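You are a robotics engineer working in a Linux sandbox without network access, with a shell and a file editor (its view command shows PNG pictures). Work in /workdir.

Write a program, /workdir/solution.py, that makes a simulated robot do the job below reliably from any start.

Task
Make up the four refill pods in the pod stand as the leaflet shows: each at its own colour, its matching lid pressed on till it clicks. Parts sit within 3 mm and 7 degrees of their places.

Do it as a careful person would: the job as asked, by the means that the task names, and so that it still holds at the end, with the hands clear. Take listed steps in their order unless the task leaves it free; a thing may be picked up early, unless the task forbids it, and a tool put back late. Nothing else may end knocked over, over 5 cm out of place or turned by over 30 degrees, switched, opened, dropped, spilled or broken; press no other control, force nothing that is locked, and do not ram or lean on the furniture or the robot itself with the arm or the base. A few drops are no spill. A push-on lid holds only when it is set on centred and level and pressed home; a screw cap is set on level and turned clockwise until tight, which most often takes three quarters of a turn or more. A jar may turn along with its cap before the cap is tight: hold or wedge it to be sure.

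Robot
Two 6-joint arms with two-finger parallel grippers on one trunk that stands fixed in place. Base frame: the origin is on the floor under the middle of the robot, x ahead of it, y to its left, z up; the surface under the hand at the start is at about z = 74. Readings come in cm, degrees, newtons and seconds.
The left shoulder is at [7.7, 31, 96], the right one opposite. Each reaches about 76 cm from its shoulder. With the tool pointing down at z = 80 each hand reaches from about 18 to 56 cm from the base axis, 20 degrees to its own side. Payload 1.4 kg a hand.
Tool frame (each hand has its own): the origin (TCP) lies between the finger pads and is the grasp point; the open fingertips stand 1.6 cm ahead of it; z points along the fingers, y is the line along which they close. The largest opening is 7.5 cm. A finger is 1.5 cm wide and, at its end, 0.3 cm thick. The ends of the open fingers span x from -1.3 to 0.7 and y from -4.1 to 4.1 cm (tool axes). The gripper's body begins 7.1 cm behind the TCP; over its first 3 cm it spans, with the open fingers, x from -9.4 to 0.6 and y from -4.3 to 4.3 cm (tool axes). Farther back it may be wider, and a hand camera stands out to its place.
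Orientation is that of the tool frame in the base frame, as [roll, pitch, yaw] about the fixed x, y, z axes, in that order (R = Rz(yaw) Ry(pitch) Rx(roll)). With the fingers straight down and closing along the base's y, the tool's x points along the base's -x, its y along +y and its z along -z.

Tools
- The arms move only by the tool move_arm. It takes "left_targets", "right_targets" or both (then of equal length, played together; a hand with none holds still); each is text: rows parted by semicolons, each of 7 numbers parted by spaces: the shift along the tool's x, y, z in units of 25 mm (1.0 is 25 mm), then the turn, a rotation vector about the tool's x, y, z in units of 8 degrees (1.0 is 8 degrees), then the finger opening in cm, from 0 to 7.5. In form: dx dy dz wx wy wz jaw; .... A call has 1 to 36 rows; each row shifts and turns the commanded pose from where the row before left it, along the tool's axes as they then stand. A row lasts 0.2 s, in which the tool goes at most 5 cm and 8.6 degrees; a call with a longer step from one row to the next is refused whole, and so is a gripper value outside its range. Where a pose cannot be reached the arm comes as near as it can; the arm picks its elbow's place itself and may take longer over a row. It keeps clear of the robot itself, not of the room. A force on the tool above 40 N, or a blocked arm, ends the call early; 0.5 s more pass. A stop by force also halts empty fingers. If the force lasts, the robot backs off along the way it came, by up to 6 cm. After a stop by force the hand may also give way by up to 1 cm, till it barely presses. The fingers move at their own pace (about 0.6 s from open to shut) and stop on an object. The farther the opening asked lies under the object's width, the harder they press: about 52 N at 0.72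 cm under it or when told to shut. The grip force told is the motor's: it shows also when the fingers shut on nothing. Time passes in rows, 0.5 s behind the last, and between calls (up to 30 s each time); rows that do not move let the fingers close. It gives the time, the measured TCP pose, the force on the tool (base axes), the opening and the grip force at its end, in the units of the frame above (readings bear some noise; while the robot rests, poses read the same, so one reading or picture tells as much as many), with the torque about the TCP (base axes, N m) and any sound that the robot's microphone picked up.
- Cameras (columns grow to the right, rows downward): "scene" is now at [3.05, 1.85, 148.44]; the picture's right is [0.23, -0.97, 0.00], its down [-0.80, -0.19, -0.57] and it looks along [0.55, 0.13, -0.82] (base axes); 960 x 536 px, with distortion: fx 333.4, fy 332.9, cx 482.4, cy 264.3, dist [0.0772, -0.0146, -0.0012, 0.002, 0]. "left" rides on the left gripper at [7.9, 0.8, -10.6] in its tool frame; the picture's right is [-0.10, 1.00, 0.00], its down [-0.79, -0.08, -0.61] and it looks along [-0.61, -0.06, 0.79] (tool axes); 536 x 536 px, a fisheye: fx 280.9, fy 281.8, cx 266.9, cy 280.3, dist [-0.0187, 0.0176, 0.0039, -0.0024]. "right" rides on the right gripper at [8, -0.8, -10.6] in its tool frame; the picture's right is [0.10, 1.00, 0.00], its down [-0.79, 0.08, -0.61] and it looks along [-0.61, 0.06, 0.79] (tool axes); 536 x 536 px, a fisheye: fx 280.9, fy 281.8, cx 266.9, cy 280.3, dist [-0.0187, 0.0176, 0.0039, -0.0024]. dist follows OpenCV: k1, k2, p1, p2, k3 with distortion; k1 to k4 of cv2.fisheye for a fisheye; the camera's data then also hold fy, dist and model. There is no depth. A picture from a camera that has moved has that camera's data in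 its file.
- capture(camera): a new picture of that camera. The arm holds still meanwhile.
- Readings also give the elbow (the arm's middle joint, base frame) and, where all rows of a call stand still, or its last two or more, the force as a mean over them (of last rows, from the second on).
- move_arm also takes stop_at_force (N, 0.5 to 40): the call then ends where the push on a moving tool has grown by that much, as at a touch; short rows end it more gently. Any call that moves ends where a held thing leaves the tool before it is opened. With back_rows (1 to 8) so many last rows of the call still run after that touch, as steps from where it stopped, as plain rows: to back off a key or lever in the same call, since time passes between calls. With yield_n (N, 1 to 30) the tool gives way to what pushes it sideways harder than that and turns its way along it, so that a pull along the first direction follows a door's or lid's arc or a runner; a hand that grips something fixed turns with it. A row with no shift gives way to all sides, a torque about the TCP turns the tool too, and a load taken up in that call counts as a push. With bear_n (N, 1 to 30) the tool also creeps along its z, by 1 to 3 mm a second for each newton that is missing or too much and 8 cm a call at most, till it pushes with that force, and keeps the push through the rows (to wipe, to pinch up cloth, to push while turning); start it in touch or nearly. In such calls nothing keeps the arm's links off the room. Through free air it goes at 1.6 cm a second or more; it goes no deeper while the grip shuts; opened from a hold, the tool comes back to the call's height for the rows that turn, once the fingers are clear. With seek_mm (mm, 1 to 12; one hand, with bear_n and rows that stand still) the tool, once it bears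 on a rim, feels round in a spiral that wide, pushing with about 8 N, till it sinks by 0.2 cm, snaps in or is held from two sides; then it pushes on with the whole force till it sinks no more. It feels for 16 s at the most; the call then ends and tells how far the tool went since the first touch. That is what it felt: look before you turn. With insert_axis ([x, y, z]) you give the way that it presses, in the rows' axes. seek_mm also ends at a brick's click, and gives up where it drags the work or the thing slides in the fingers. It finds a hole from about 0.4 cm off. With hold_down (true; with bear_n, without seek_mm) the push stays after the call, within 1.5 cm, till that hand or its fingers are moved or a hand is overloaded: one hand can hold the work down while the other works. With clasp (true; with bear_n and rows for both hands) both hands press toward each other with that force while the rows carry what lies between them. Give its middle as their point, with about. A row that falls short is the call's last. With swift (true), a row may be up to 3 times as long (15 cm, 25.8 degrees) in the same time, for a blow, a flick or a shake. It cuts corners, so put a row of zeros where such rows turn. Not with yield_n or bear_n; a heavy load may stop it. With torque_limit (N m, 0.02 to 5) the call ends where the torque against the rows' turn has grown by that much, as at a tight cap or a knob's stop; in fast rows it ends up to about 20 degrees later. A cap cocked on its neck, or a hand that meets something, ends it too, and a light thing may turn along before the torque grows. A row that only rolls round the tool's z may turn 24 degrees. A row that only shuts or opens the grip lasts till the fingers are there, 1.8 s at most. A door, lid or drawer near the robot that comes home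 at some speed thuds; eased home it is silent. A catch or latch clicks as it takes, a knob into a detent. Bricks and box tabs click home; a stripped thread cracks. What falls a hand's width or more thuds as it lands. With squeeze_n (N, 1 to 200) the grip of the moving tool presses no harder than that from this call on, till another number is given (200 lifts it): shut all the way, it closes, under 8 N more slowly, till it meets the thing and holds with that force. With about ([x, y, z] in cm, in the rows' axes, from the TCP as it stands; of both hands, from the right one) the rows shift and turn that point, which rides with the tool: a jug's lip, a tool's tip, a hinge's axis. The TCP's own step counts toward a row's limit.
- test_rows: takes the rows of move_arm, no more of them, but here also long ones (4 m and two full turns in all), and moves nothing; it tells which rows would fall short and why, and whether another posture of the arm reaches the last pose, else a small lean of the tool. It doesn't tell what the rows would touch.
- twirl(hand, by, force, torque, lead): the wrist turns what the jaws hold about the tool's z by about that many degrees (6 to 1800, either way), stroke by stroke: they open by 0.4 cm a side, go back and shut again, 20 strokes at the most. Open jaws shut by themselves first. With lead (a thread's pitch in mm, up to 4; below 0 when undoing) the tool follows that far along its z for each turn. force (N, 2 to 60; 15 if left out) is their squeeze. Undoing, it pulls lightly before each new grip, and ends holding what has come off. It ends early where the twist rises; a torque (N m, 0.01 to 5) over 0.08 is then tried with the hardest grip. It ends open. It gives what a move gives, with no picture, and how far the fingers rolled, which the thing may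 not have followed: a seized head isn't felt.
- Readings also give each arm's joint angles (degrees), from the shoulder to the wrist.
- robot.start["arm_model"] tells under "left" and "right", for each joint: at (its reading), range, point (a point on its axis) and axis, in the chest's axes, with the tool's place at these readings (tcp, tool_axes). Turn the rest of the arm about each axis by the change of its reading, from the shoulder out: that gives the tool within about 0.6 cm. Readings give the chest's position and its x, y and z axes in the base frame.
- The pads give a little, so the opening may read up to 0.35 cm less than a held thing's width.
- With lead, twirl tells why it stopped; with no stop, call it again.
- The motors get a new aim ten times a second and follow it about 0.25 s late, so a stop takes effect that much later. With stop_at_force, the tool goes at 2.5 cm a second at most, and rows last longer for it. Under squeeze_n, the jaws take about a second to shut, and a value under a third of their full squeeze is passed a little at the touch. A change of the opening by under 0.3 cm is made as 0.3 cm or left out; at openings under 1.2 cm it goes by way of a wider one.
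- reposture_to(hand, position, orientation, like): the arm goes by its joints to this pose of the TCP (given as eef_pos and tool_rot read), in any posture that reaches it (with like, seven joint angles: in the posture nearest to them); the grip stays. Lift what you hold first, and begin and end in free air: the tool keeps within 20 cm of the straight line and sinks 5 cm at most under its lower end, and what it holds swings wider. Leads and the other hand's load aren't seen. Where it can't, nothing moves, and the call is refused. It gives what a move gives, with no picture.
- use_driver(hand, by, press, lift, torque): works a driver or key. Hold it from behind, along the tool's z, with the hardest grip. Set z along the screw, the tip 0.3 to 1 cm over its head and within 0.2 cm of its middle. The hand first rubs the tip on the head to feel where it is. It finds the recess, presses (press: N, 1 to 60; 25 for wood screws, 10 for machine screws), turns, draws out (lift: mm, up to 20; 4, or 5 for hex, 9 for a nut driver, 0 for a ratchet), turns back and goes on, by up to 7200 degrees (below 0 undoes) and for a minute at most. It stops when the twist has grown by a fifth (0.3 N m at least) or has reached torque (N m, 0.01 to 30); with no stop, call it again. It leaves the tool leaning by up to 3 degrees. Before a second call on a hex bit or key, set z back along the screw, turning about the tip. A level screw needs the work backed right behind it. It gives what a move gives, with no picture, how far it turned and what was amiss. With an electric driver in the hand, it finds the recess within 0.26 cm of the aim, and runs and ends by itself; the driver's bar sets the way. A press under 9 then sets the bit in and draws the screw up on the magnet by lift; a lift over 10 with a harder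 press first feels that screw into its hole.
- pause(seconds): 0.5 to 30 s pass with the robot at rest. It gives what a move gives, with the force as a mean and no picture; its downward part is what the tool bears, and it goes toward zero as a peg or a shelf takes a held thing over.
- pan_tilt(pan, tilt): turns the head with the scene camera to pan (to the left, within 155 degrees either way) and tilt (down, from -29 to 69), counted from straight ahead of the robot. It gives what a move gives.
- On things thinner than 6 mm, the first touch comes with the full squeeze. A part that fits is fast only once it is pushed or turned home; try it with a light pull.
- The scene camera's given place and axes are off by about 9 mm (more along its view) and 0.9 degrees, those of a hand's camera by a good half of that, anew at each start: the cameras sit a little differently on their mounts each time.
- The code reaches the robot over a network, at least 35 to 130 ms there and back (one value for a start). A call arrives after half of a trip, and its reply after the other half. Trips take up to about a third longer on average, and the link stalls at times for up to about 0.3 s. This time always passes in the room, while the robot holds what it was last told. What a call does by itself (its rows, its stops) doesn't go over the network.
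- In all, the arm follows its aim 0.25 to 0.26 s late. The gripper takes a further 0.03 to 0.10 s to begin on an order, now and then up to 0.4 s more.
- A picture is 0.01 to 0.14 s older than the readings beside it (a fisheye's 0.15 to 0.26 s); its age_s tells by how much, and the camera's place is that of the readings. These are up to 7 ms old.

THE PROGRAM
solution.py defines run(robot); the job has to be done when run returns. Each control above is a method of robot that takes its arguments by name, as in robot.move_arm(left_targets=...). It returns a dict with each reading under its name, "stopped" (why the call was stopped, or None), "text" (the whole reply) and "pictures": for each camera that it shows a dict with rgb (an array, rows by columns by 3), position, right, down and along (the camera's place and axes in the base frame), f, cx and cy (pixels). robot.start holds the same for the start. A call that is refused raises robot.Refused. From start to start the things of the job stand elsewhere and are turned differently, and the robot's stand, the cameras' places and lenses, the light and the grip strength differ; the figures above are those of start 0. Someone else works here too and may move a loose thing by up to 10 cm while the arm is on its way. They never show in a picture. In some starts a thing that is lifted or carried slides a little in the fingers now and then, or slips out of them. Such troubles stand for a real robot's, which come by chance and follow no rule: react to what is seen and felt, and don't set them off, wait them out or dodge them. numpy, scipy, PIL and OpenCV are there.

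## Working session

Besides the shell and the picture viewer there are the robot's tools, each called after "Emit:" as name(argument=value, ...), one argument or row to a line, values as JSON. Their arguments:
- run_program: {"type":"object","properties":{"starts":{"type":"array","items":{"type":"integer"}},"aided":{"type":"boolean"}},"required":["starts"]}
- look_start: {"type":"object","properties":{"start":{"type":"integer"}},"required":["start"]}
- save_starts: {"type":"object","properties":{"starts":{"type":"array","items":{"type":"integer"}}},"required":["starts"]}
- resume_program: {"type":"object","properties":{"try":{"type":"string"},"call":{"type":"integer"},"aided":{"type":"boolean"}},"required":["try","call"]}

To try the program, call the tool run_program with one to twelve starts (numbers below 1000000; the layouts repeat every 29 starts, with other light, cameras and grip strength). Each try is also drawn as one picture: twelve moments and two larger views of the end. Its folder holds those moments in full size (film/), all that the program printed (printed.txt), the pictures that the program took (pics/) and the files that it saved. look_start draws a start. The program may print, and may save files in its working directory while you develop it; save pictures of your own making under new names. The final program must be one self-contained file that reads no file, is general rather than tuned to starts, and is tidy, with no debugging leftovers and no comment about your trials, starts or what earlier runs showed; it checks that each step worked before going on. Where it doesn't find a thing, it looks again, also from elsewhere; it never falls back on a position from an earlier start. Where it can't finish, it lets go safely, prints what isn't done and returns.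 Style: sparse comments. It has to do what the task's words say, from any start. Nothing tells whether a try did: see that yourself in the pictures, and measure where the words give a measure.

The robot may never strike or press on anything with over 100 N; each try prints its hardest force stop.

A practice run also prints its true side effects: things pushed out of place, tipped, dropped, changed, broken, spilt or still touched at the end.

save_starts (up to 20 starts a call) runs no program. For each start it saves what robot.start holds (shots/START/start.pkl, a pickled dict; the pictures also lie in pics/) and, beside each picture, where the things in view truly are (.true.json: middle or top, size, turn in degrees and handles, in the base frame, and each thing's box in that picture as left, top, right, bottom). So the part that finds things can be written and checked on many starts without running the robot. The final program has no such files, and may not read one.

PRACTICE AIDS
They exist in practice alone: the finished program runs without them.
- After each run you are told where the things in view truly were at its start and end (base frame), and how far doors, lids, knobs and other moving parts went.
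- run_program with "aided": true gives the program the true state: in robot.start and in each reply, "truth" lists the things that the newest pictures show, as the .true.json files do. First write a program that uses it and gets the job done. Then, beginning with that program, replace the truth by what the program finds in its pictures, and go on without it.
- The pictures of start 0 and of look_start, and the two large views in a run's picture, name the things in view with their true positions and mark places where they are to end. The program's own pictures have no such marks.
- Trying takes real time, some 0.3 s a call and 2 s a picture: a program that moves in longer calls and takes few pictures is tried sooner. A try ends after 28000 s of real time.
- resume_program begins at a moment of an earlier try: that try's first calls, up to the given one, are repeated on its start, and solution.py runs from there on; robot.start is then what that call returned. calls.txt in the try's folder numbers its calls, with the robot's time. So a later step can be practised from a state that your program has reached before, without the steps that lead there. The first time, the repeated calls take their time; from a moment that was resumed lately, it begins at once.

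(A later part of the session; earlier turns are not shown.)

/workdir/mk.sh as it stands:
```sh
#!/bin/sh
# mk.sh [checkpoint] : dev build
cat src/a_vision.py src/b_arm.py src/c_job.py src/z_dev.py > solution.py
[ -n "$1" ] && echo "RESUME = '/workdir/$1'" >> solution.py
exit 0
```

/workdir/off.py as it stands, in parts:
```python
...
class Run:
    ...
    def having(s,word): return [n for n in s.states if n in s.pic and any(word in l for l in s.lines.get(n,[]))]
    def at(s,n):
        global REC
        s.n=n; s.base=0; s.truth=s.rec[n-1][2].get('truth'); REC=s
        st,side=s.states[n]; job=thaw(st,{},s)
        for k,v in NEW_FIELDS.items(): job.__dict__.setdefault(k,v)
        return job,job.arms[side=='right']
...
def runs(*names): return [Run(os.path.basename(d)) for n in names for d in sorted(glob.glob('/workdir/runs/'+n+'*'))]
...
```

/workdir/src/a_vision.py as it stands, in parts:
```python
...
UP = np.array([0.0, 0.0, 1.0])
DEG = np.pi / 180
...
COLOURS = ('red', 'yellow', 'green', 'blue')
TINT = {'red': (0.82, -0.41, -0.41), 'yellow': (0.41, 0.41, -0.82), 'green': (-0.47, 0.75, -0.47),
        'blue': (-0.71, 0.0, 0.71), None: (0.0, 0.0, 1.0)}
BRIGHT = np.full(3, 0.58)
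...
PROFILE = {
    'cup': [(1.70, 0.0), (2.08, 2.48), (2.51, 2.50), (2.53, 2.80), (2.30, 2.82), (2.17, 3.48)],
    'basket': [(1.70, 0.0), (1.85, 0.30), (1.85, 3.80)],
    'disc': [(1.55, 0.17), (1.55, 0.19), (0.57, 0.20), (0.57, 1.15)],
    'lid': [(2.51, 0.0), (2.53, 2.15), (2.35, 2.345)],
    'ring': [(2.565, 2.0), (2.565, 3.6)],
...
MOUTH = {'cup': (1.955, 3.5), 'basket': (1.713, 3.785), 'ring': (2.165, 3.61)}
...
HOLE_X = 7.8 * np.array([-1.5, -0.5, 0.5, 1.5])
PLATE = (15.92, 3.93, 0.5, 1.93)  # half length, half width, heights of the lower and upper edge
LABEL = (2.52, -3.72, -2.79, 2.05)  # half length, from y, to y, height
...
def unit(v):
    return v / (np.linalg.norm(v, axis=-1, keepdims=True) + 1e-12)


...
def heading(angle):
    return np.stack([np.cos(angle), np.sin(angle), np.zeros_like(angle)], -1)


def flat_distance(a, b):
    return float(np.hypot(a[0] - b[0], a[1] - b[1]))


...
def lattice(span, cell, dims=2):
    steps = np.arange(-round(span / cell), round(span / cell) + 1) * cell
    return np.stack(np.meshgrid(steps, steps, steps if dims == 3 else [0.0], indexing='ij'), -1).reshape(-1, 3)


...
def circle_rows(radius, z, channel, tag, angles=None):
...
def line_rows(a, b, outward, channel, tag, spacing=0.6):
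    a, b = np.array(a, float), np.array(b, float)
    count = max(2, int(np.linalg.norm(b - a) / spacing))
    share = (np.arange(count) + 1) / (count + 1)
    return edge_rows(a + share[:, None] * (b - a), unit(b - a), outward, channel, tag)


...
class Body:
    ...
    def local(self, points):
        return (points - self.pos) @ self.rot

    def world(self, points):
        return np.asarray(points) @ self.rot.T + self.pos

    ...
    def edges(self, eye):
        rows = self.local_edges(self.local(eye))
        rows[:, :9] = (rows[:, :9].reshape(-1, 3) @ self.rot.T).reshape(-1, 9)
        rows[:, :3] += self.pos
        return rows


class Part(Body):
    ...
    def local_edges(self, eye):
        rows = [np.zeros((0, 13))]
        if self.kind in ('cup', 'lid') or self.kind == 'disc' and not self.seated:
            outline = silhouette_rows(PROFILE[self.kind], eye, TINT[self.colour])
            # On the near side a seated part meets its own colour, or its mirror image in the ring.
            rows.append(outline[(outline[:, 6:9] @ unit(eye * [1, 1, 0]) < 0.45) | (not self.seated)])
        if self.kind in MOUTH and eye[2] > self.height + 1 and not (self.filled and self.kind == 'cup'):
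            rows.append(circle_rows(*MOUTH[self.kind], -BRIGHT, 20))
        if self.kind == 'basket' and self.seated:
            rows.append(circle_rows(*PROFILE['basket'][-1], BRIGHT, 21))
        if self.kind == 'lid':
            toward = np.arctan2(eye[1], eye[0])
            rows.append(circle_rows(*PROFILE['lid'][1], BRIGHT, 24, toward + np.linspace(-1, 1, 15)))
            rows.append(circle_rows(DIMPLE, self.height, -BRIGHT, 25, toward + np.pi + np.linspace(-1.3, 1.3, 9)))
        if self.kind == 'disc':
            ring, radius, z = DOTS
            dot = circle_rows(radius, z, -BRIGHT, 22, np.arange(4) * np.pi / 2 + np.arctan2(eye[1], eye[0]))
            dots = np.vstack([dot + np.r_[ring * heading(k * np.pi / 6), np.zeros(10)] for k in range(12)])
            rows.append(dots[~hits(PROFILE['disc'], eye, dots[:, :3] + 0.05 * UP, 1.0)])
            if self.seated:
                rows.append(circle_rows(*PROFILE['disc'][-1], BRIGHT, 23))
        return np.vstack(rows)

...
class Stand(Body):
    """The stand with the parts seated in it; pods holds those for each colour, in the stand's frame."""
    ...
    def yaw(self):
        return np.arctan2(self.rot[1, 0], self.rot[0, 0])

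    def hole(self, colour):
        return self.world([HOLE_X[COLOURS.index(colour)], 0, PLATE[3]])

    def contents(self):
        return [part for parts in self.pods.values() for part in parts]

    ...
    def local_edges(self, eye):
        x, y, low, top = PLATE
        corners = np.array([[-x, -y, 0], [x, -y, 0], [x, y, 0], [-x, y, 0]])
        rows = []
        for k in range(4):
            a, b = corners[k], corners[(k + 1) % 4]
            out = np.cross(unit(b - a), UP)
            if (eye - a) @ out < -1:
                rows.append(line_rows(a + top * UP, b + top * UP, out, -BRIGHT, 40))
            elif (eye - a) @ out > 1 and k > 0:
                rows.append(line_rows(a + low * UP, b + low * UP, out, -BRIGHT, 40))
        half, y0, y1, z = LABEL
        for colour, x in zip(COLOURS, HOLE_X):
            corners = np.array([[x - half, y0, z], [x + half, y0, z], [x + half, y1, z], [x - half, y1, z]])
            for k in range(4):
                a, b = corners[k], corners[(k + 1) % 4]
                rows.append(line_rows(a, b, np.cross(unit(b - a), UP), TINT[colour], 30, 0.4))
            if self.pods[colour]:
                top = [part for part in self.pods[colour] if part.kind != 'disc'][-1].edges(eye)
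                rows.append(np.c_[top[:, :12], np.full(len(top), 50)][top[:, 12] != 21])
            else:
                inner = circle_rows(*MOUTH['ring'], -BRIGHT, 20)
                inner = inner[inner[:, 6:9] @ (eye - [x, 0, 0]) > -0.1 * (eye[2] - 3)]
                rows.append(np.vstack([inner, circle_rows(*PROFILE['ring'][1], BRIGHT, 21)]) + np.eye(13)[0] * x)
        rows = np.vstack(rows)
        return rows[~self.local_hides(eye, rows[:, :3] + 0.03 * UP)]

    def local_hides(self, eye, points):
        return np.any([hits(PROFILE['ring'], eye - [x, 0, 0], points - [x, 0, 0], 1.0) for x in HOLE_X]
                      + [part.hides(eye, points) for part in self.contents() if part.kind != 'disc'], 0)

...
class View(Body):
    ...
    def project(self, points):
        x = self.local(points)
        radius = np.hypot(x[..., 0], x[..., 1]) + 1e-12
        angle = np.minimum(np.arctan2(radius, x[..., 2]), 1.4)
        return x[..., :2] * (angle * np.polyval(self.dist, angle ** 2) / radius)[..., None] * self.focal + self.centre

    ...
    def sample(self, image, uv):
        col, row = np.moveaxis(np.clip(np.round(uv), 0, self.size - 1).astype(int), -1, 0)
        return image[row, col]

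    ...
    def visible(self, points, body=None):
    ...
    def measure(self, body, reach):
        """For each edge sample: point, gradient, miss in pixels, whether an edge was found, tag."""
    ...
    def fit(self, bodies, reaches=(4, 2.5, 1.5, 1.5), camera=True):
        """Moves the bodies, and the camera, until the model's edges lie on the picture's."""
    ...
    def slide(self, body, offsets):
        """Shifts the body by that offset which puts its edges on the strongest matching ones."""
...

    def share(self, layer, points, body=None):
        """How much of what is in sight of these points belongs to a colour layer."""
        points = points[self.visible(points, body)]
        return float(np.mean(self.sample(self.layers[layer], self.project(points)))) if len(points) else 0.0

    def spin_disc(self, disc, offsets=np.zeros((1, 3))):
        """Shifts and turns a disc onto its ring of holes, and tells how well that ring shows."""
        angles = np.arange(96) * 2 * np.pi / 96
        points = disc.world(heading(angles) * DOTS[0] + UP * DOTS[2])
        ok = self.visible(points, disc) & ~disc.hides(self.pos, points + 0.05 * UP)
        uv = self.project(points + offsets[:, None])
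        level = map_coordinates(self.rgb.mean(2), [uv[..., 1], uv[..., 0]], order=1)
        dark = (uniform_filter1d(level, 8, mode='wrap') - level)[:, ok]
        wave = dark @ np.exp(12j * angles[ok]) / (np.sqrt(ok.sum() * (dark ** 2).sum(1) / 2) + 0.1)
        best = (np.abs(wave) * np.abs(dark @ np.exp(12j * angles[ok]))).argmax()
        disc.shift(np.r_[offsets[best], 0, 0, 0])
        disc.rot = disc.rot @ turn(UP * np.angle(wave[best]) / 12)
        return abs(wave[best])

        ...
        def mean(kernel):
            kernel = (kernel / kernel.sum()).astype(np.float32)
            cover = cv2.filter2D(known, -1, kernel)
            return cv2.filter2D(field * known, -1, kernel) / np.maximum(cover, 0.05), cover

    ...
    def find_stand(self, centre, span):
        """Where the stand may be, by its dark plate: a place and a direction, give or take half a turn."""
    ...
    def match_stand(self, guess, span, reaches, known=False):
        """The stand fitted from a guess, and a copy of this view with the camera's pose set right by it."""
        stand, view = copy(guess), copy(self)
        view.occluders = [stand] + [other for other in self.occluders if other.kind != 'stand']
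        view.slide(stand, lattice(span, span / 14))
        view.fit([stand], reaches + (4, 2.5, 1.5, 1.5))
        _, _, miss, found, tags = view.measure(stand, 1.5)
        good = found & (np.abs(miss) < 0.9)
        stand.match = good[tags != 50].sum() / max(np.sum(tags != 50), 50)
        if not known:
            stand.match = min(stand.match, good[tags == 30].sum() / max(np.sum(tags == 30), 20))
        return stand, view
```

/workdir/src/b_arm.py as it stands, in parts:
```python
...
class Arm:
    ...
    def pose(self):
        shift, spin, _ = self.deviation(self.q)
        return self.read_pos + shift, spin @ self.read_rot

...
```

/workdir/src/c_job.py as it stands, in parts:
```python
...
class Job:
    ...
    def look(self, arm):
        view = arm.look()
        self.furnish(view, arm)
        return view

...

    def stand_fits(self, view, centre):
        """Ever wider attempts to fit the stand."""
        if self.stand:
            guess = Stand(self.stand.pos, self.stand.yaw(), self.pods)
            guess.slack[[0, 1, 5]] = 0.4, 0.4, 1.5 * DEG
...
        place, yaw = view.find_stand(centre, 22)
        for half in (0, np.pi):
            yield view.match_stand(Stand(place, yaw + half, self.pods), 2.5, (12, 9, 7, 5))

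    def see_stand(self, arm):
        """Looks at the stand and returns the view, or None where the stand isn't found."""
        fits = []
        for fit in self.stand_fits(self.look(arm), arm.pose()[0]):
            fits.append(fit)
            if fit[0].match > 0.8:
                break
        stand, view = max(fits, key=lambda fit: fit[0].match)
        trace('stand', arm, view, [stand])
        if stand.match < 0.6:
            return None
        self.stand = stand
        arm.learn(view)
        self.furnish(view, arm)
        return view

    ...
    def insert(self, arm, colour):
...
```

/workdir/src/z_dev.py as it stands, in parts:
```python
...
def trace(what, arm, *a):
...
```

View /workdir/tmp/a.png

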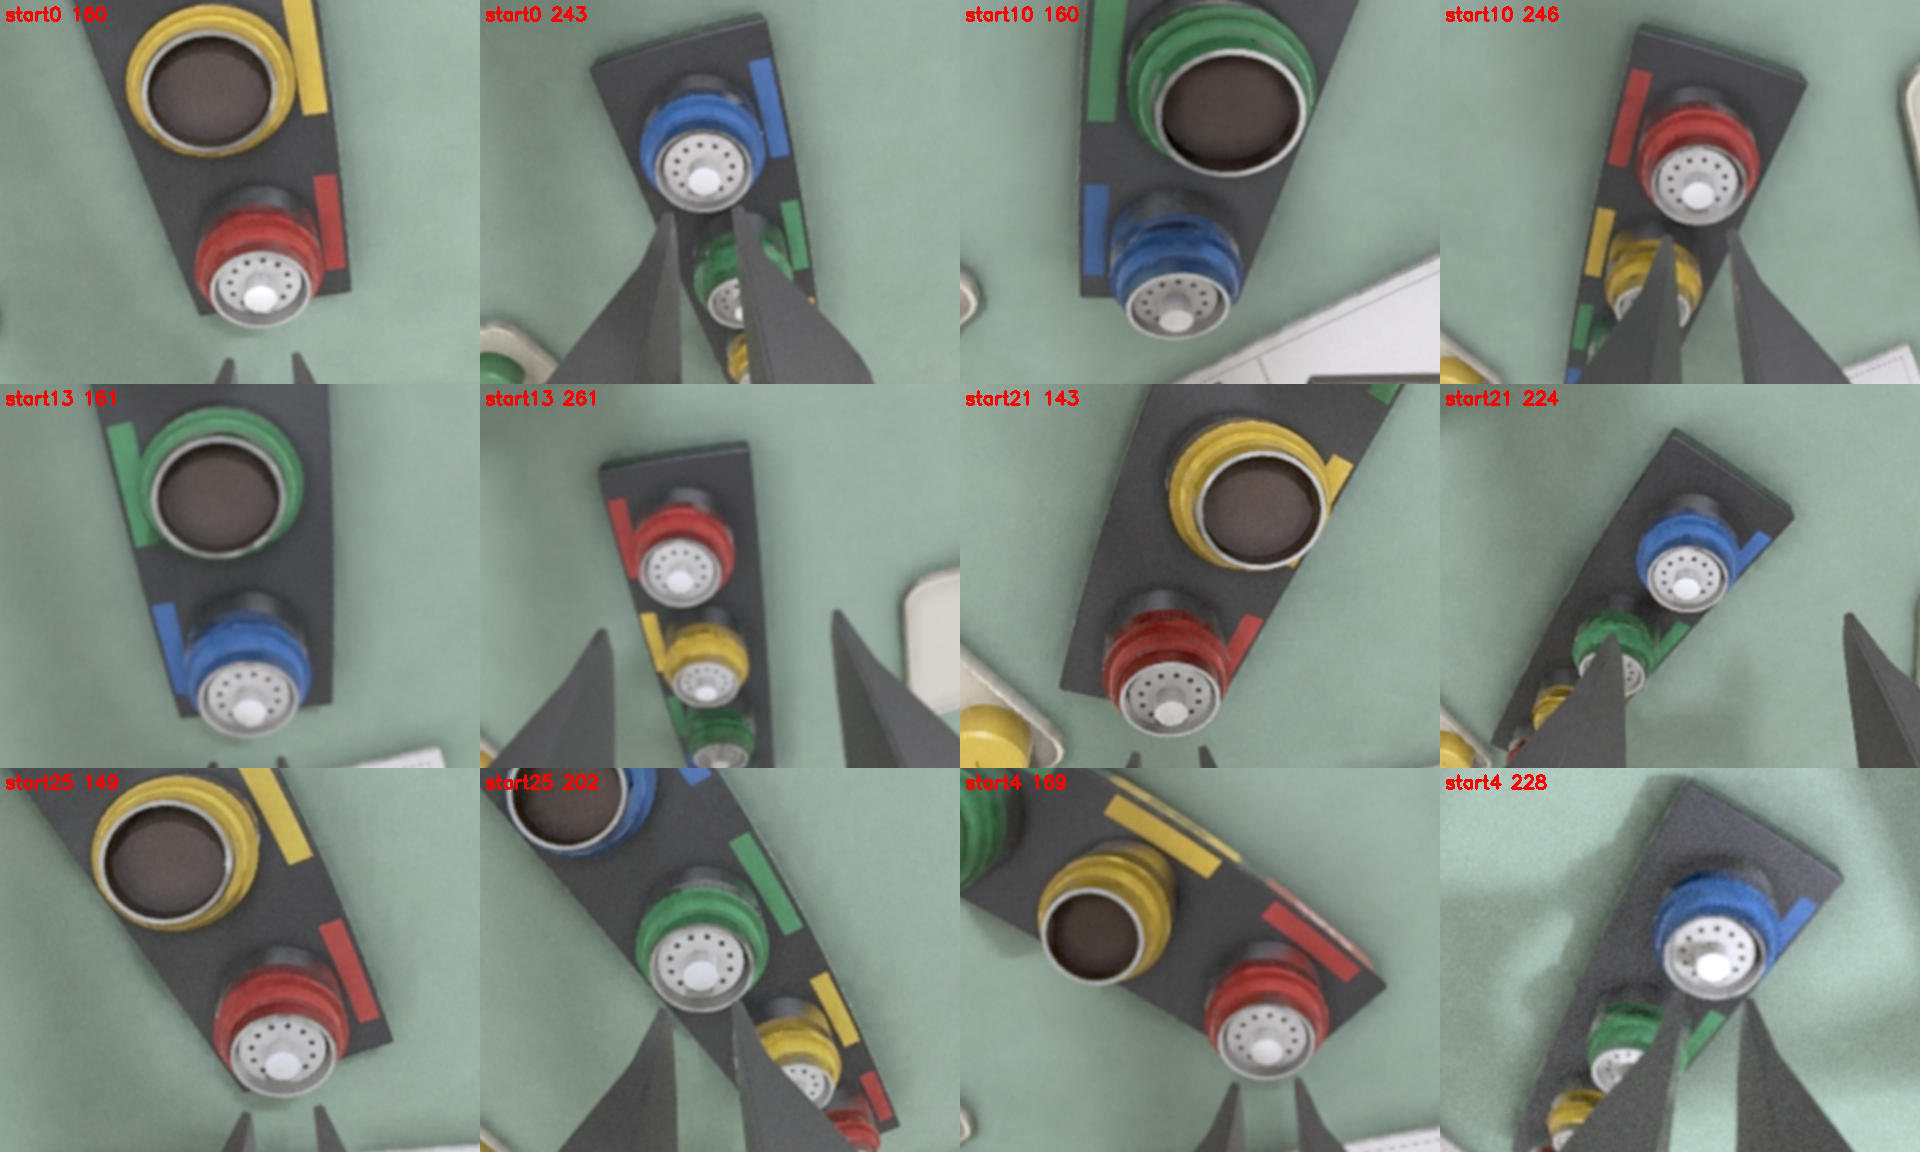

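```bash
cd /workdir; cat > tmp/t4.py <<'E'
import sys; sys.path.insert(0,'/workdir')
from off import *
import collections
def le(self, eye):
    x, y, low, top = PLATE
    corners = np.array([[-x, -y, 0], [x, -y, 0], [x, y, 0], [-x, y, 0]])
    rows = []
    for k in range(4):
        a, b = corners[k], corners[(k + 1) % 4]
        out = np.cross(unit(b - a), UP)
        if (eye - a) @ out < -1:
            rows.append(line_rows(a + top * UP, b + top * UP, out, -BRIGHT, 40+k))
        elif (eye - a) @ out > 1 and k > 0 and MODE:
            rows.append(line_rows(a + low * UP, b + low * UP, out, -BRIGHT, 44+k))
            rows.append(line_rows(a + top * UP, b + top * UP, out, np.array([.41,-.82,.41])*2, 34+k))
    half, y0, y1, z = LABEL
    for colour, x in zip(COLOURS, HOLE_X):
        corners = np.array([[x - half, y0, z], [x + half, y0, z], [x + half, y1, z], [x - half, y1, z]])
        for k in range(4):
            a, b = corners[k], corners[(k + 1) % 4]
            rows.append(line_rows(a, b, np.cross(unit(b - a), UP), TINT[colour], 30+k, 0.4))
        P=self.pods[colour]
        if P:
            n=len(P)
            for j,p in enumerate(P):
                if n==4 and j<3: continue
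                q=copy(p); q.filled=j<n-1
                e=q.edges(eye); 
                e=e[e[:,12]!=22]
                if not MODE and (n in(2,3) and not(j==1 and True)): continue
                if not MODE: e=e[e[:,12]!={2:21,3:20}.get(n,-1)]
                e[:,12]+=1000*n+100*j; rows.append(e)
        else:
            inner = circle_rows(*MOUTH['ring'], -BRIGHT, 20)
            inner = inner[inner[:, 6:9] @ (eye - [x, 0, 0]) > -0.1 * (eye[2] - 3)]
            rows.append(np.vstack([inner, circle_rows(*PROFILE['ring'][1], BRIGHT, 21)]) + np.eye(13)[0] * x)
    rows = np.vstack(rows)
    return rows[~self.local_hides(eye, rows[:, :3] + 0.03 * UP)]
Stand.local_edges=le
S=collections.defaultdict(list); Z=collections.defaultdict(list)
for r in runs('010'):
    for n in r.having('stand')[1::2]:
        job,arm=r.at(n); MODE=0
        v=job.look(arm); s=Stand(job.stand.pos,job.stand.yaw(),job.pods); s.slack[[0,1,5]]=.4,.4,1.5*DEG
        v.occluders=[s]+[o for o in v.occluders if o.kind!='stand']
        v.fit([s],(6,4,2.5,1.5,1.5))
        if s.match<.7: print(r.name,n,s.match); continue
        MODE=1
        P,g,m,f,t=v.measure(s,2.5)
        for k in np.unique(t):
            i=t==k; S[int(k)]+=list(zip(f[i],m[i],np.linalg.norm(g[i],axis=1)))
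        P,g,m,f,t=v.measure(s,5)
        for k in (45,46,47):
            i=(t==k)&f&(np.abs(g[:,2])>3)
            if i.sum()>5: Z[r.name,k].append(round(float(np.median(m[i]/g[i,2])),2))
for k in sorted(S):
    a=np.array(S[k]); f=a[:,0]>0
    print(k,len(a),'found %.2f good %.2f'%(f.mean(),(f&(abs(a[:,1])<.9)).mean()),'med px %.2f cm %.3f'%(np.median(a[f,1]),np.median(a[f,1]/a[f,2])))
for k in Z: print(k,Z[k])
E
python3 tmp/t4.py
```

```text
010_start0 13 0.10546875
010_start10 256 0.15714285714285714
010_start10 269 0.5
010_start13 338 0.4339622641509434
010_start21 11 0.13389121338912133
010_start21 347 0.5873015873015873
010_start25 248 0.26595744680851063
010_start25 252 0.6966824644549763
010_start25 321 0.5073529411764706
010_start4 12 0.1476510067114094
010_start4 204 0.2689655172413793
010_start4 313 0.4155844155844156
20 876 found 1.00 good 0.98 med px 0.14 cm 0.008
21 1483 found 0.99 good 0.98 med px -0.08 cm -0.004
30 2762 found 1.00 good 0.95 med px -0.11 cm -0.008
31 455 found 0.98 good 0.81 med px 0.21 cm 0.014
32 2266 found 0.97 good 0.94 med px -0.01 cm -0.001
33 423 found 0.99 good 0.87 med px -0.08 cm -0.006
35 156 found 0.70 good 0.54 med px 0.45 cm 0.028
36 712 found 0.60 good 0.46 med px 0.25 cm 0.020
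37 91 found 0.54 good 0.25 med px 0.92 cm 0.063
40 1938 found 1.00 good 0.97 med px 0.16 cm 0.012
41 259 found 0.98 good 0.81 med px 0.36 cm 0.028
42 2261 found 0.99 good 0.97 med px 0.01 cm 0.001
43 265 found 0.99 good 0.85 med px 0.13 cm 0.013
45 156 found 0.96 good 0.56 med px 0.60 cm 0.045
46 719 found 0.95 good 0.61 med px -0.42 cm -0.033
47 91 found 1.00 good 0.49 med px 0.91 cm 0.065
1003 1167 found 0.88 good 0.75 med px 0.09 cm 0.005
1005 928 found 0.96 good 0.84 med px 0.14 cm 0.010
1014 4 found 1.00 good 1.00 med px 0.48 cm 0.053
1020 2619 found 1.00 good 0.97 med px -0.09 cm -0.005
2003 1358 found 0.79 good 0.62 med px 0.26 cm 0.017
2005 256 found 0.45 good 0.24 med px 0.62 cm 0.049
2120 2516 found 1.00 good 0.93 med px -0.10 cm -0.006
2121 2655 found 0.95 good 0.56 med px 0.76 cm 0.048
3003 1197 found 0.79 good 0.63 med px -0.02 cm -0.001
3005 231 found 0.47 good 0.39 med px 0.15 cm 0.015
3120 2171 found 0.82 good 0.65 med px -0.18 cm -0.011
3121 2296 found 0.95 good 0.73 med px 0.42 cm 0.026
3223 1171 found 0.99 good 0.60 med px 0.35 cm 0.024
4301 505 found 0.95 good 0.81 med px 0.05 cm 0.003
4302 262 found 0.93 good 0.83 med px 0.14 cm 0.010
4324 325 found 0.85 good 0.52 med px 0.67 cm 0.044
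4325 196 found 0.91 good 0.80 med px 0.02 cm 0.002
('010_start0', 45) [-0.16, -0.42, -0.01]
('010_start10', 47) [-0.32, -0.43, -0.29, -0.27]
('010_start13', 47) [-0.11, -0.14, -0.2]
('010_start21', 45) [-0.09]
('010_start21', 46) [-0.23]
('010_start25', 46) [-0.22, -0.2, -0.83]
('010_start4', 45) [-0.63]
```

```bash
cd /workdir; python3 - <<'E'
p='src/a_vision.py'; s=open(p).read()
s=s.replace("PLATE = (15.92, 3.93, 0.5, 1.93)","PLATE = (15.93, 3.93, 0.3, 1.93)")
s=s.replace("line_rows(a + low * UP, b + low * UP, out, -BRIGHT, 40))","line_rows(a + low * UP, b + low * UP, out, -BRIGHT, 40, 1.5))")
s=s.replace("""                top = [part for part in self.pods[colour] if part.kind != 'disc'][-1].edges(eye)
                rows.append(np.c_[top[:, :12], np.full(len(top), 50)][top[:, 12] != 21])
""","""                top = self.pods[colour][-1]
                edges = top.edges(eye)
                rows.append(edges[~np.isin(edges[:, 12], (21, 22, 24))])
                if top.kind == 'disc':
                    edges = self.pods[colour][1].edges(eye)
                    rows.append(edges[edges[:, 12] == 21])
""")
s=s.replace("rows.append(circle_rows(*PROFILE['basket'][-1], BRIGHT, 21))","rows.append(circle_rows(1.88, self.height, BRIGHT, 21))")
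s=s.replace("rows.append(circle_rows(*PROFILE['disc'][-1], BRIGHT, 23))","rows.append(circle_rows(0.59, self.height, BRIGHT, 23))")
a=s.index("        view.slide(stand, lattice(span, span / 14))"); b=s.index("        return stand, view")
s=s[:a]+"""        if span:
            view.slide(stand, lattice(span, span / 14))
        view.fit([stand], reaches + (4, 2.5, 1.5, 1.5))
        _, gradient, miss, found, tags = view.measure(stand, 1.5)
        good, weight = found & (np.abs(miss) < 0.9), (unit(gradient) @ stand.rot[:, :2]) ** 2
        # The fit must be borne out both along the stand and across it.
        stand.match = min(good @ weight / np.maximum(weight.sum(0), 12))
        if not known:
            stand.match = min(stand.match, good[tags == 30].sum() / max(np.sum(tags == 30), 20) + 0.1)
"""+s[b:]
open(p,'w').write(s)
p='src/c_job.py'; s=open(p).read()
s=s.replace("""            yield view.match_stand(guess, 1.0, (), known=True)
            yield view.match_stand(guess, 2.5, (9, 7, 5), known=True)
""","""            for span, reaches in ((0, (6,)), (1.0, ()), (2.5, (9, 7, 5))):
                yield view.match_stand(guess, span, reaches, known=True)
""")
open(p,'w').write(s)
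E
./mk.sh; cat > tmp/t5.py <<'E'
import sys; sys.path.insert(0,'/workdir')
from off import *
for r in runs(*sys.argv[1:]):
    out=[]
    for n in r.having('stand'):
        job,arm=r.at(n)
        F=list(job.stand_fits(job.look(arm),arm.pose()[0]))
        bs,bv=max(F,key=lambda f:f[0].match)
        c=min(COLOURS,key=lambda c:flat_distance(bs.hole(c),arm.pose()[0]))
        d=[np.linalg.norm(v.local(s.hole(c)+4*UP)-bv.local(bs.hole(c)+4*UP)) for s,v in F]
        if bs.match<.75 or any(s.match>.5 and e>.1 for (s,v),e in zip(F,d)):
            print(r.name,n,[len(p) for p in job.pods.values()],' '.join('%.2f(%.2f)'%(s.match,e) for (s,v),e in zip(F,d)))
        out.append(bs.match)
    print(r.name,len(out),np.percentile(out,[0,10,50]))
E
(python3 tmp/t5.py 010_start0 010_start1 > tmp/o1.txt &  python3 tmp/t5.py 010_start2 010_start4 > tmp/o2.txt; wait); cat tmp/o1.txt tmp/o2.txt
```

```text
010_start0 13 [0, 0, 0, 0] 0.12(1.49) 0.40(0.42) 0.86(0.00) 0.53(7.80) 0.10(15.61)
010_start0 15 [0, 0, 0, 0] 0.96(0.00) 0.96(0.00) 0.96(0.00) 0.61(7.80) 0.10(15.61)
010_start0 180 [3, 2, 2, 2] 0.66(0.00) 0.66(0.00) 0.66(0.00) 0.43(7.76) 0.12(0.15)
010_start0 190 [3, 3, 2, 2] 0.73(0.00) 0.73(0.00) 0.73(0.00) 0.18(1.80) 0.10(7.96)
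010_start0 263 [3, 3, 3, 3] 0.62(0.00) 0.62(0.00) 0.62(0.00) 0.41(7.80) 0.10(15.70)
010_start0 273 [4, 3, 3, 3] 0.63(0.00) 0.63(0.00) 0.63(0.00) 0.23(6.26) 0.10(17.82)
010_start0 299 [4, 3, 3, 3] 0.59(0.00) 0.59(0.00) 0.59(0.00) 0.10(7.78) 0.10(0.40)
010_start0 333 [4, 4, 3, 3] 0.64(0.00) 0.64(0.00) 0.64(0.00) 0.63(0.00) 0.09(9.82)
010_start0 34 [0.59 0.65 0.88]
010_start10 26 [0, 0, 0, 1] 0.94(0.00) 0.94(0.00) 0.94(0.00) 0.10(0.02) 0.57(7.81)
010_start10 37 [0, 0, 1, 1] 0.88(0.00) 0.88(0.00) 0.88(0.00) 0.10(0.05) 0.51(7.81)
010_start10 105 [1, 1, 2, 2] 0.89(0.00) 0.89(0.00) 0.89(0.00) 0.11(0.12) 0.51(7.74)
010_start10 256 [3, 3, 3, 3] 0.12(1.03) 0.34(0.28) 0.73(0.00) 0.10(23.39) 0.28(1.54)
010_start10 258 [3, 3, 3, 3] 0.17(0.76) 0.63(0.00) 0.63(0.00) 0.15(23.36) 0.66(0.00)
010_start10 269 [3, 3, 3, 4] 0.67(0.00) 0.67(0.00) 0.67(0.00) 0.10(23.41) 0.67(0.00)
010_start10 298 [3, 3, 3, 4] 0.16(0.91) 0.69(0.00) 0.69(0.00) 0.10(0.08) 0.44(7.74)
010_start10 300 [3, 3, 3, 4] 0.74(0.00) 0.74(0.00) 0.74(0.00) 0.10(7.65) 0.74(0.00)
010_start10 314 [3, 3, 4, 4] 0.74(0.00) 0.73(0.00) 0.74(0.00) 0.12(0.09) 0.32(7.73)
010_start10 349 [3, 4, 4, 4] 0.67(0.00) 0.67(0.00) 0.67(0.00) 0.10(7.78) 0.67(0.00)
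010_start10 37 [0.66 0.71 0.9 ]
010_start13 199 [2, 2, 3, 3] 0.73(0.00) 0.73(0.00) 0.73(0.00) 0.10(4.95) 0.73(0.00)
010_start13 252 [2, 3, 3, 3] 0.70(0.00) 0.70(0.00) 0.70(0.00) 0.12(23.48) 0.70(0.00)
010_start13 261 [3, 3, 3, 3] 0.73(0.00) 0.73(0.00) 0.73(0.00) 0.10(23.60) 0.73(0.00)
010_start13 338 [2, 3, 3, 3] 0.16(1.66) 0.19(1.40) 0.66(0.00) 0.14(15.40) 0.10(7.75)
010_start13 340 [2, 3, 3, 3] 0.68(0.00) 0.68(0.00) 0.68(0.00) 0.14(15.39) 0.17(7.76)
010_start13 346 [2, 3, 3, 4] 0.75(0.00) 0.75(0.00) 0.75(0.00) 0.10(16.38) 0.16(5.22)
010_start13 375 [2, 3, 3, 4] 0.65(0.00) 0.65(0.00) 0.65(0.00) 0.11(4.61) 0.17(6.24)
010_start13 382 [2, 3, 4, 4] 0.62(0.00) 0.62(0.00) 0.62(0.00) 0.12(2.06) 0.05(2.12)
010_start13 415 [2, 3, 4, 4] 0.74(0.00) 0.74(0.00) 0.74(0.00) 0.10(5.49) 0.74(0.00)
010_start13 34 [0.62 0.69 0.83]
010_start21 11 [0, 0, 0, 0] 0.12(0.97) 0.85(0.00) 0.85(0.00) 0.60(7.80) 0.10(15.60)
010_start21 13 [0, 0, 0, 0] 0.97(0.00) 0.97(0.00) 0.97(0.00) 0.60(7.80) 0.10(15.60)
010_start21 33 [1, 1, 0, 0] 0.90(0.00) 0.90(0.00) 0.90(0.00) 0.57(7.82) 0.10(0.09)
010_start21 244 [3, 3, 3, 3] 0.70(0.00) 0.70(0.00) 0.70(0.00) 0.71(0.00) 0.10(23.45)
010_start21 250 [4, 3, 3, 3] 0.68(0.01) 0.68(0.00) 0.68(0.01) 0.45(7.76) 0.12(16.49)
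010_start21 347 [4, 4, 4, 3] 0.68(0.00) 0.70(0.01) 0.71(0.00) 0.45(0.00) 0.10(23.14)
010_start21 35 [0.68 0.79 0.88]
010_start25 11 [0, 0, 0, 0] 0.97(0.00) 0.97(0.00) 0.97(0.00) 0.10(15.60) 0.51(7.80)
010_start25 100 [2, 2, 1, 1] 0.66(0.00) 0.66(0.00) 0.66(0.00) 0.10(7.66) 0.67(0.00)
010_start25 111 [2, 2, 2, 1] 0.63(0.00) 0.63(0.00) 0.63(0.00) 0.10(7.59) 0.63(0.00)
010_start25 129 [2, 2, 2, 2] 0.73(0.00) 0.73(0.00) 0.73(0.00) 0.10(23.33) 0.73(0.00)
010_start25 169 [3, 2, 2, 2] 0.60(0.00) 0.62(0.00) 0.60(0.00) 0.10(4.94) 0.14(3.27)
010_start25 196 [3, 3, 2, 2] 0.69(0.00) 0.69(0.00) 0.69(0.00) 0.10(7.68) 0.69(0.00)
010_start25 202 [3, 3, 3, 2] 0.60(0.00) 0.60(0.00) 0.60(0.00) 0.10(7.66) 0.60(0.00)
010_start25 248 [3, 3, 3, 2] 0.24(0.59) 0.33(0.84) 0.67(0.00) 0.10(23.37) 0.68(0.00)
010_start25 252 [3, 3, 3, 2] 0.69(0.01) 0.40(0.58) 0.70(0.00) 0.10(22.75) 0.68(0.01)
010_start25 254 [3, 3, 3, 2] 0.68(0.01) 0.68(0.00) 0.68(0.00) 0.10(23.38) 0.68(0.00)
010_start25 258 [3, 3, 3, 2] 0.75(0.00) 0.75(0.00) 0.75(0.00) 0.10(23.38) 0.75(0.00)
010_start25 262 [3, 3, 3, 2] 0.73(0.00) 0.73(0.00) 0.73(0.00) 0.10(23.34) 0.72(0.00)
010_start25 268 [3, 3, 3, 3] 0.66(0.00) 0.66(0.00) 0.66(0.00) 0.10(23.34) 0.66(0.00)
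010_start25 270 [3, 3, 3, 3] 0.73(0.00) 0.73(0.00) 0.73(0.00) 0.10(23.35) 0.73(0.00)
010_start25 321 [3, 3, 3, 2] 0.22(1.21) 0.61(0.00) 0.61(0.00) 0.11(18.96) 0.18(1.66)
010_start25 323 [3, 3, 3, 2] 0.60(0.00) 0.60(0.00) 0.60(0.00) 0.16(15.95) 0.43(7.80)
010_start25 362 [4, 3, 3, 2] 0.54(0.00) 0.54(0.00) 0.54(0.00) 0.13(1.69) 0.15(6.74)
010_start25 373 [4, 4, 3, 2] 0.67(0.00) 0.67(0.00) 0.67(0.00) 0.10(2.45) 0.14(1.23)
010_start25 40 [0.54 0.62 0.79]
010_start4 228 [3, 3, 3, 3] 0.68(0.00) 0.68(0.01) 0.68(0.00) 0.10(23.44) 0.68(0.00)
010_start4 334 [4, 4, 4, 3] 0.70(0.00) 0.70(0.01) 0.70(0.02) 0.10(23.41) 0.70(0.02)
010_start4 342 [4, 4, 4, 4] 0.61(0.02) 0.64(0.00) 0.64(0.00) 0.08(33.26) 0.10(18.77)
010_start4 33 [0.64 0.77 0.91]
```

```bash
cd /workdir; python3 - <<'E'
p='src/a_vision.py'; s=open(p).read()
a=s.index("        _, gradient, miss, found, tags = view.measure(stand, 1.5)"); b=s.index("        return stand, view")
s=s[:a]+"""        _, gradient, miss, found, _ = view.measure(stand, 1.5)
        good, weight = found & (np.abs(miss) < 1.1), (unit(gradient) @ stand.rot[:, :2]) ** 2
        labels = np.concatenate([view.shows(colour, stand.label(colour)) for colour in COLOURS])
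        # The fit must be borne out along the stand, across it, and by the colours of its labels.
        stand.match = min(good @ weight / np.maximum(weight.sum(0), 12)) * (labels.sum() + 2 * known > (len(labels) + 3) / 2)
"""+s[b:]
s=s.replace("""    def contents(self):""","""    def label(self, colour):
        half, y0, y1, z = LABEL
        return self.world(np.linspace([-0.9 * half, 0, 0], [0.9 * half, 0, 0], 9) + [HOLE_X[COLOURS.index(colour)], (y0 + y1) / 2, z])

    def contents(self):""")
a=s.index("    def share(self"); b=s.index("    def spin_disc")
s=s[:a]+'''    def shows(self, layer, points, body=None):
        """For those of the points that are in sight, whether they belong to a colour layer."""
        return self.sample(self.layers[layer], self.project(points[self.visible(points, body)]))

    def share(self, layer, points, body=None):
        shown = self.shows(layer, points, body)
        return shown.sum() / max(len(shown), 1)

'''+s[b:]
open(p,'w').write(s)
p='src/c_job.py'; s=open(p).read()
a=s.index("    def stand_fits(self"); b=s.index("        self.stand = stand\n")
s=s[:a]+'''    def stand_fits(self, view, centre):
        """Ever wider attempts to fit the stand, until one is good."""
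        fits = []
        if self.stand:
            guess = Stand(self.stand.pos, self.stand.yaw(), self.pods)
            guess.slack[[0, 1, 5]] = 0.4, 0.4, 1.5 * DEG
            for span, reaches in ((0, (6,)), (1.0, ()), (2.5, (9, 7, 5))):
                fits.append(view.match_stand(guess, span, reaches, known=True))
                if fits[-1][0].match > 0.78:
                    break
        if not any(stand.match > 0.65 for stand, _ in fits):
            place, yaw = view.find_stand(centre, 22)
            fits += [view.match_stand(Stand(place + along * heading(yaw), yaw + half, self.pods), 2.5, (12, 9, 7, 5))
                     for half in (0, np.pi) for along in (0, -4, 4, -8, 8)]
        return fits

    def see_stand(self, arm):
        """Looks at the stand and returns the view, or None where the stand isn't found."""
        stand, view = max(self.stand_fits(self.look(arm), arm.pose()[0]), key=lambda fit: fit[0].match)
        trace('stand', arm, view, [stand])
        if stand.match < 0.55:
            return None
'''+s[b:]
open(p,'w').write(s)
E
./mk.sh; cat > tmp/t5.py <<'E'
import sys; sys.path.insert(0,'/workdir')
from off import *
for r in runs(*sys.argv[1:]):
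    out=[]; glob_=[]
    for n in r.having('stand'):
        job,arm=r.at(n); v0=job.look(arm)
        F=job.stand_fits(v0,arm.pose()[0])
        bs,bv=max(F,key=lambda f:f[0].match)
        c=min(COLOURS,key=lambda c:flat_distance(bs.hole(c),arm.pose()[0]))
        if n%3==0:
            job.stand=None; G=job.stand_fits(v0,arm.pose()[0]); F+=G; glob_.append(max(s.match for s,v in G)>.55)
        d=[np.linalg.norm(v.local(s.hole(c)+4*UP)-bv.local(bs.hole(c)+4*UP)) for s,v in F]
        if bs.match<.65 or any(s.match>.45 and e>.1 for (s,v),e in zip(F,d)):
            print(r.name,n,[len(p) for p in job.pods.values()],' '.join('%.2f(%.2f)'%(s.match,e) for (s,v),e in zip(F,d) if s.match))
        out.append(bs.match)
    print(r.name,len(out),np.percentile(out,[0,10,50]),'global',sum(glob_),len(glob_))
E
(python3 tmp/t5.py 010_start0 010_start1 > tmp/o1.txt &  python3 tmp/t5.py 010_start2 010_start4 > tmp/o2.txt; wait); cat tmp/o1.txt tmp/o2.txt
```

```text
010_start0 34 [0.65 0.74 0.92] global 17 17
010_start10 37 [0.73 0.79 0.94] global 11 11
010_start13 261 [3, 3, 3, 3] 0.83(0.00) 0.83(0.00) 0.60(0.16)
010_start13 382 [2, 3, 4, 4] 0.63(0.00) 0.63(0.00) 0.64(0.00) 0.05(2.12) 0.64(0.00) 0.30(0.43)
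010_start13 34 [0.64 0.74 0.87] global 9 10
010_start21 35 [0.73 0.83 0.92] global 8 9
010_start25 202 [3, 3, 3, 2] 0.63(0.00) 0.63(0.00) 0.63(0.00) 0.63(0.00) 0.21(1.57) 0.13(1.64)
010_start25 362 [4, 3, 3, 2] 0.56(0.00) 0.56(0.00) 0.56(0.00) 0.56(0.00) 0.15(1.19)
010_start25 40 [0.56 0.66 0.84] global 8 10
010_start4 33 [0.69 0.8  0.94] global 12 13
```

```bash
cd /workdir; for r in 4 10; do echo == $r; grep -B5 -A3 "TROUBLE" runs/010_start$r/debug.txt | cut -c1-330; done; echo == 13;  grep -B4 -A1 "TROUBLE.*\(round\|left\)" runs/010_start13/debug.txt | cut -c1-250
```

```text
== 4
#99 stand [43.56 10.1  74.  ] -151.81 m 0.96 367 moved [ 0.    0.01 -0.  ] [ 0.12 -0.06  0.02]
#99 pod basket [47.09 11.9  76.39] lean [-1.94  1.24] m 0.87 84 moved [-0.02  0.01  0.06] TRUE [47.0, 11.9] [76.3, 80.1] tilt 0

#99 PLAN left basket [51.12 44.36 74.4 ] -> green tilt 8.0 swing 0.0 t None
#101 parts left moved [-0.01  0.01 -0.04] [-0.11 -0.07 -0.01] | basket 45.3 48.6 74.52 m1.00
#101 TROUBLE a basket has left its place

#101 PLAN left basket [45.29 48.65 74.52] -> green tilt 8.0 swing 0.0 t None
#103 parts left moved [ 0.    0.02 -0.07] [-0.07  0.11 -0.  ] | basket 45.3 48.9 74.65 m0.95
#104 settle [0.1  0.08 0.36] F [-0.3  0.4  0.5] w 5.19
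#104 settle [0.1  0.08 0.86] F [-0.3  0.4  0.5] w 5.19
#105 TROUBLE the fingers did not get round the basket

#105 PLAN left basket [45.32 48.91 74.65] -> green tilt 8.0 swing 0.0 t 164.5
#107 parts left moved [ 0.01  0.01 -0.06] [-0.04  0.11  0.  ] | basket 45.3 48.9 74.64 m0.98
--
#275 held yellow lid [31.95 15.94 79.05] lean [ 0.07 -0.05] m 0.91 76 moved [-0.    0.02 -0.16] TRUE [32.0, 15.6] [78.8, 81.4] tilt 1
#277 settle [0.07 0.11 0.26] F [0.  1.3 0.1] w 4.86

#279 PLAN left yellow lid [32. 16. 74.] -> yellow tilt 8.0 swing 0.0 t 453.3
#282 parts left moved [-0.03  0.01  0.04] [ 0.01  0.19 -0.01] | yellow lid 35.1 20.7 73.91 m0.93
#282 TROUBLE a lid has left its place

#282 PLAN left yellow lid [35.06 20.73 73.91] -> yellow tilt 8.0 swing 0.0 t None
#284 parts left moved [-0.04  0.    0.04] [-0.01  0.14 -0.01] | yellow lid 37.2 24.0 73.89 m0.95
#284 TROUBLE a lid has left its place

#284 PLAN left yellow lid [37.21 23.99 73.89] -> yellow tilt 8.0 swing 0.0 t None
#286 parts left moved [-0.02 -0.    0.03] [-0.04  0.13 -0.01] | yellow lid 37.3 24.0 73.92 m0.94
== 10
#51 stand [48.16  9.16 74.01] -44.35 m 0.99 416 moved [ 0.    0.   -0.09] [ 0.24 -0.27  0.07]
#51 pod yellow cup [45.34 11.95 76.11] lean [-0.06 -0.18] m 0.99 87 moved [-0.04  0.05  0.08] TRUE [46.1, 12.4] [76.0, 79.5] tilt 0

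#51 PLAN left red cup [52.42 31.54 74.37] -> red tilt 8.0 swing 0.0 t None
#53 parts left moved [-0.   -0.01  0.03] [-0.01 -0.04  0.  ] | basket 52.4 39.2 74.39 m1.00; basket 44.9 31.5 74.40 m0.98; red cup 46.5 37.1 74.32 m0.96
#53 TROUBLE a cup has left its place

#53 PLAN left red cup [46.48 37.15 74.32] -> red tilt 8.0 swing 15.0 t None
#55 parts left moved [ 0.01  0.03 -0.05] [-0.12 -0.09 -0.03] | basket 44.9 31.7 74.44 m1.00; basket 45.9 47.4 74.57 m1.00; basket 52.6 39.4 74.32 m1.00; red cup 46.5 37.3 74.41 m0.79
--
#73 stand [48.19  9.12 74.  ] -44.34 m 0.98 239 moved [ 0.    0.02 -0.05] [ 0.18 -0.02 -0.05]
#73 held basket [56.75  0.87 80.71] lean [-0.13 -0.43] m 0.9 41 moved [ 0.05 -0.04  0.11] TRUE [57.5, 1.4] [80.6, 84.5] tilt 1
#73 pod blue cup [56.53  0.98 76.04] lean [-0.   -0.01] m 0.95 59 moved [0.01 0.   0.  ] TRUE [57.3, 1.6] [76.0, 79.5] tilt 0
#75 settle [ 0.29 -0.11  0.49] F [-2.7  1.5  0.1] w 3.67
#77 settle [ 0.17 -0.11  0.38] F [-4.6  2.2  0.1] w 3.67
#78 TROUBLE the basket did not go in
#80 stand [48.22  9.14 74.01] -44.33 m 0.95 231 moved [ 0.    0.   -0.11] [ 0.14 -0.07 -0.03]
#80 held basket [56.26  1.23 80.14] lean [ 0.12 -0.56] m 0.95 41 moved [0.01 0.   0.01] TRUE [57.0, 1.8] [80.0, 83.9] tilt 1
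#80 pod blue cup [56.55  1.01 76.04] lean [-0.   -0.01] m 0.91 45 moved [-0.01  0.01 -0.  ] TRUE [57.2, 1.6] [76.0, 79.5] tilt 0
== 13
#6 parts left moved [ 0.22 -0.07 -0.54] [-0.98  0.01  3.43] | green cup 46.3 47.3 74.41 m1.00; basket 53.9 47.7 74.36 m1.00; basket 53.0 63.0 74.33 m1.00; basket 45.8 54.8 74.51 m1.00; yellow cup 45.3 62.4 74.45 m0.85; blue cup 53.4 55.3 74.44 m0.82
#8 parts left moved [ 0.03  0.02 -0.11] [-0.32  0.03  0.69] | green cup 46.5 47.2 74.42 m1.00; basket 53.1 63.1 74.36 m1.00; basket 54.1 47.8 74.36 m1.00; basket 45.9 54.8 74.52 m0.93; yellow cup 45.3 62.3 74.47 m0.85; blue cup 53.5 55.4 74.44 m0.81
#9 settle [0.12 0.14 0.33] F [1.3 0.3 1.3] w 6.5
#9 settle [0.12 0.14 0.83] F [1.3 0.3 1.3] w 6.5
#10 TROUBLE the fingers did not get round the blue cup

#10 PLAN left blue cup [53.52 55.35 74.44] -> blue tilt 20.0 swing 0.0 t 23.2
#12 parts left moved [ 0.01  0.02 -0.04] [-0.11  0.06  0.12] | green cup 46.5 47.2 74.42 m1.00; basket 53.1 63.1 74.32 m1.00; basket 54.2 47.8 74.35 m1.00; basket 45.9 54.8 74.51 m0.90; yellow cup 45.4 62.3 74.45 m0.86; blue cup 53.5 55.4 74.44 m0.83
#13 settle [0.06 0.01 0.36] F [-1.2 -0.6  0.1] w 6.5
#13 settle [0.06 0.01 0.86] F [-1.2 -0.6  0.1] w 6.5
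#14 TROUBLE the fingers did not get round the blue cup

#14 PLAN left blue cup [53.54 55.35 74.44] -> blue tilt 20.0 swing 0.0 t 29.7
#16 parts left moved [ 0.01  0.02 -0.03] [-0.07  0.12 -0.01] | green cup 46.6 47.2 74.42 m1.00; basket 53.1 63.1 74.31 m1.00; basket 54.2 47.7 74.35 m1.00; blue cup 53.6 55.3 74.43 m0.87; basket 46.0 54.7 74.51 m0.85; yellow cup 45.4 62.3 74.46 m0.85
#17 settle [0.2  0.07 0.36] F [-2.2 -0.5  0.5] w 6.5
#17 settle [0.2  0.07 0.86] F [-2.2 -0.5  0.5] w 6.5
#18 TROUBLE the fingers did not get round the blue cup

--
#164 parts right moved [-0.05 -0.09  0.01] [-0.18  0.09  0.09] | disc 42.7 -22.0 74.47 m0.99; yellow lid 50.3 -6.8 74.37 m0.98; blue lid 50.3 -21.9 74.36 m0.90; disc 48.3 -13.8 74.40 m0.86
#166 parts right moved [-0.   -0.04 -0.07] [-0.07  0.11  0.13] | yellow lid 50.3 -6.7 74.36 m0.98; disc 42.7 -21.9 74.51 m1.00; disc 48.3 -13.7 74.45 m0.93; blue lid 50.3 -21.9 74.38 m0.90
#167 settle [0.17 0.16 0.32] F [-1.  -0.8  0.2] w 2.52
#167 settle [0.17 0.16 0.82] F [-1.  -0.8  0.2] w 2.52
#168 TROUBLE the fingers did not get round the disc

--
#326 settle [-0.08 -0.02  0.03] F [ 0.5 -0.5  0.6] w 4.81

#328 PLAN left blue lid [32.  8. 74.] -> blue tilt 20.0 swing 0.0 t 558.4
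#331 parts left moved [-0.01  0.01 -0.01] [ 0.07  0.1  -0.  ] | blue lid 40.4 7.0 74.04 m0.94
#331 TROUBLE a lid has left its place
```

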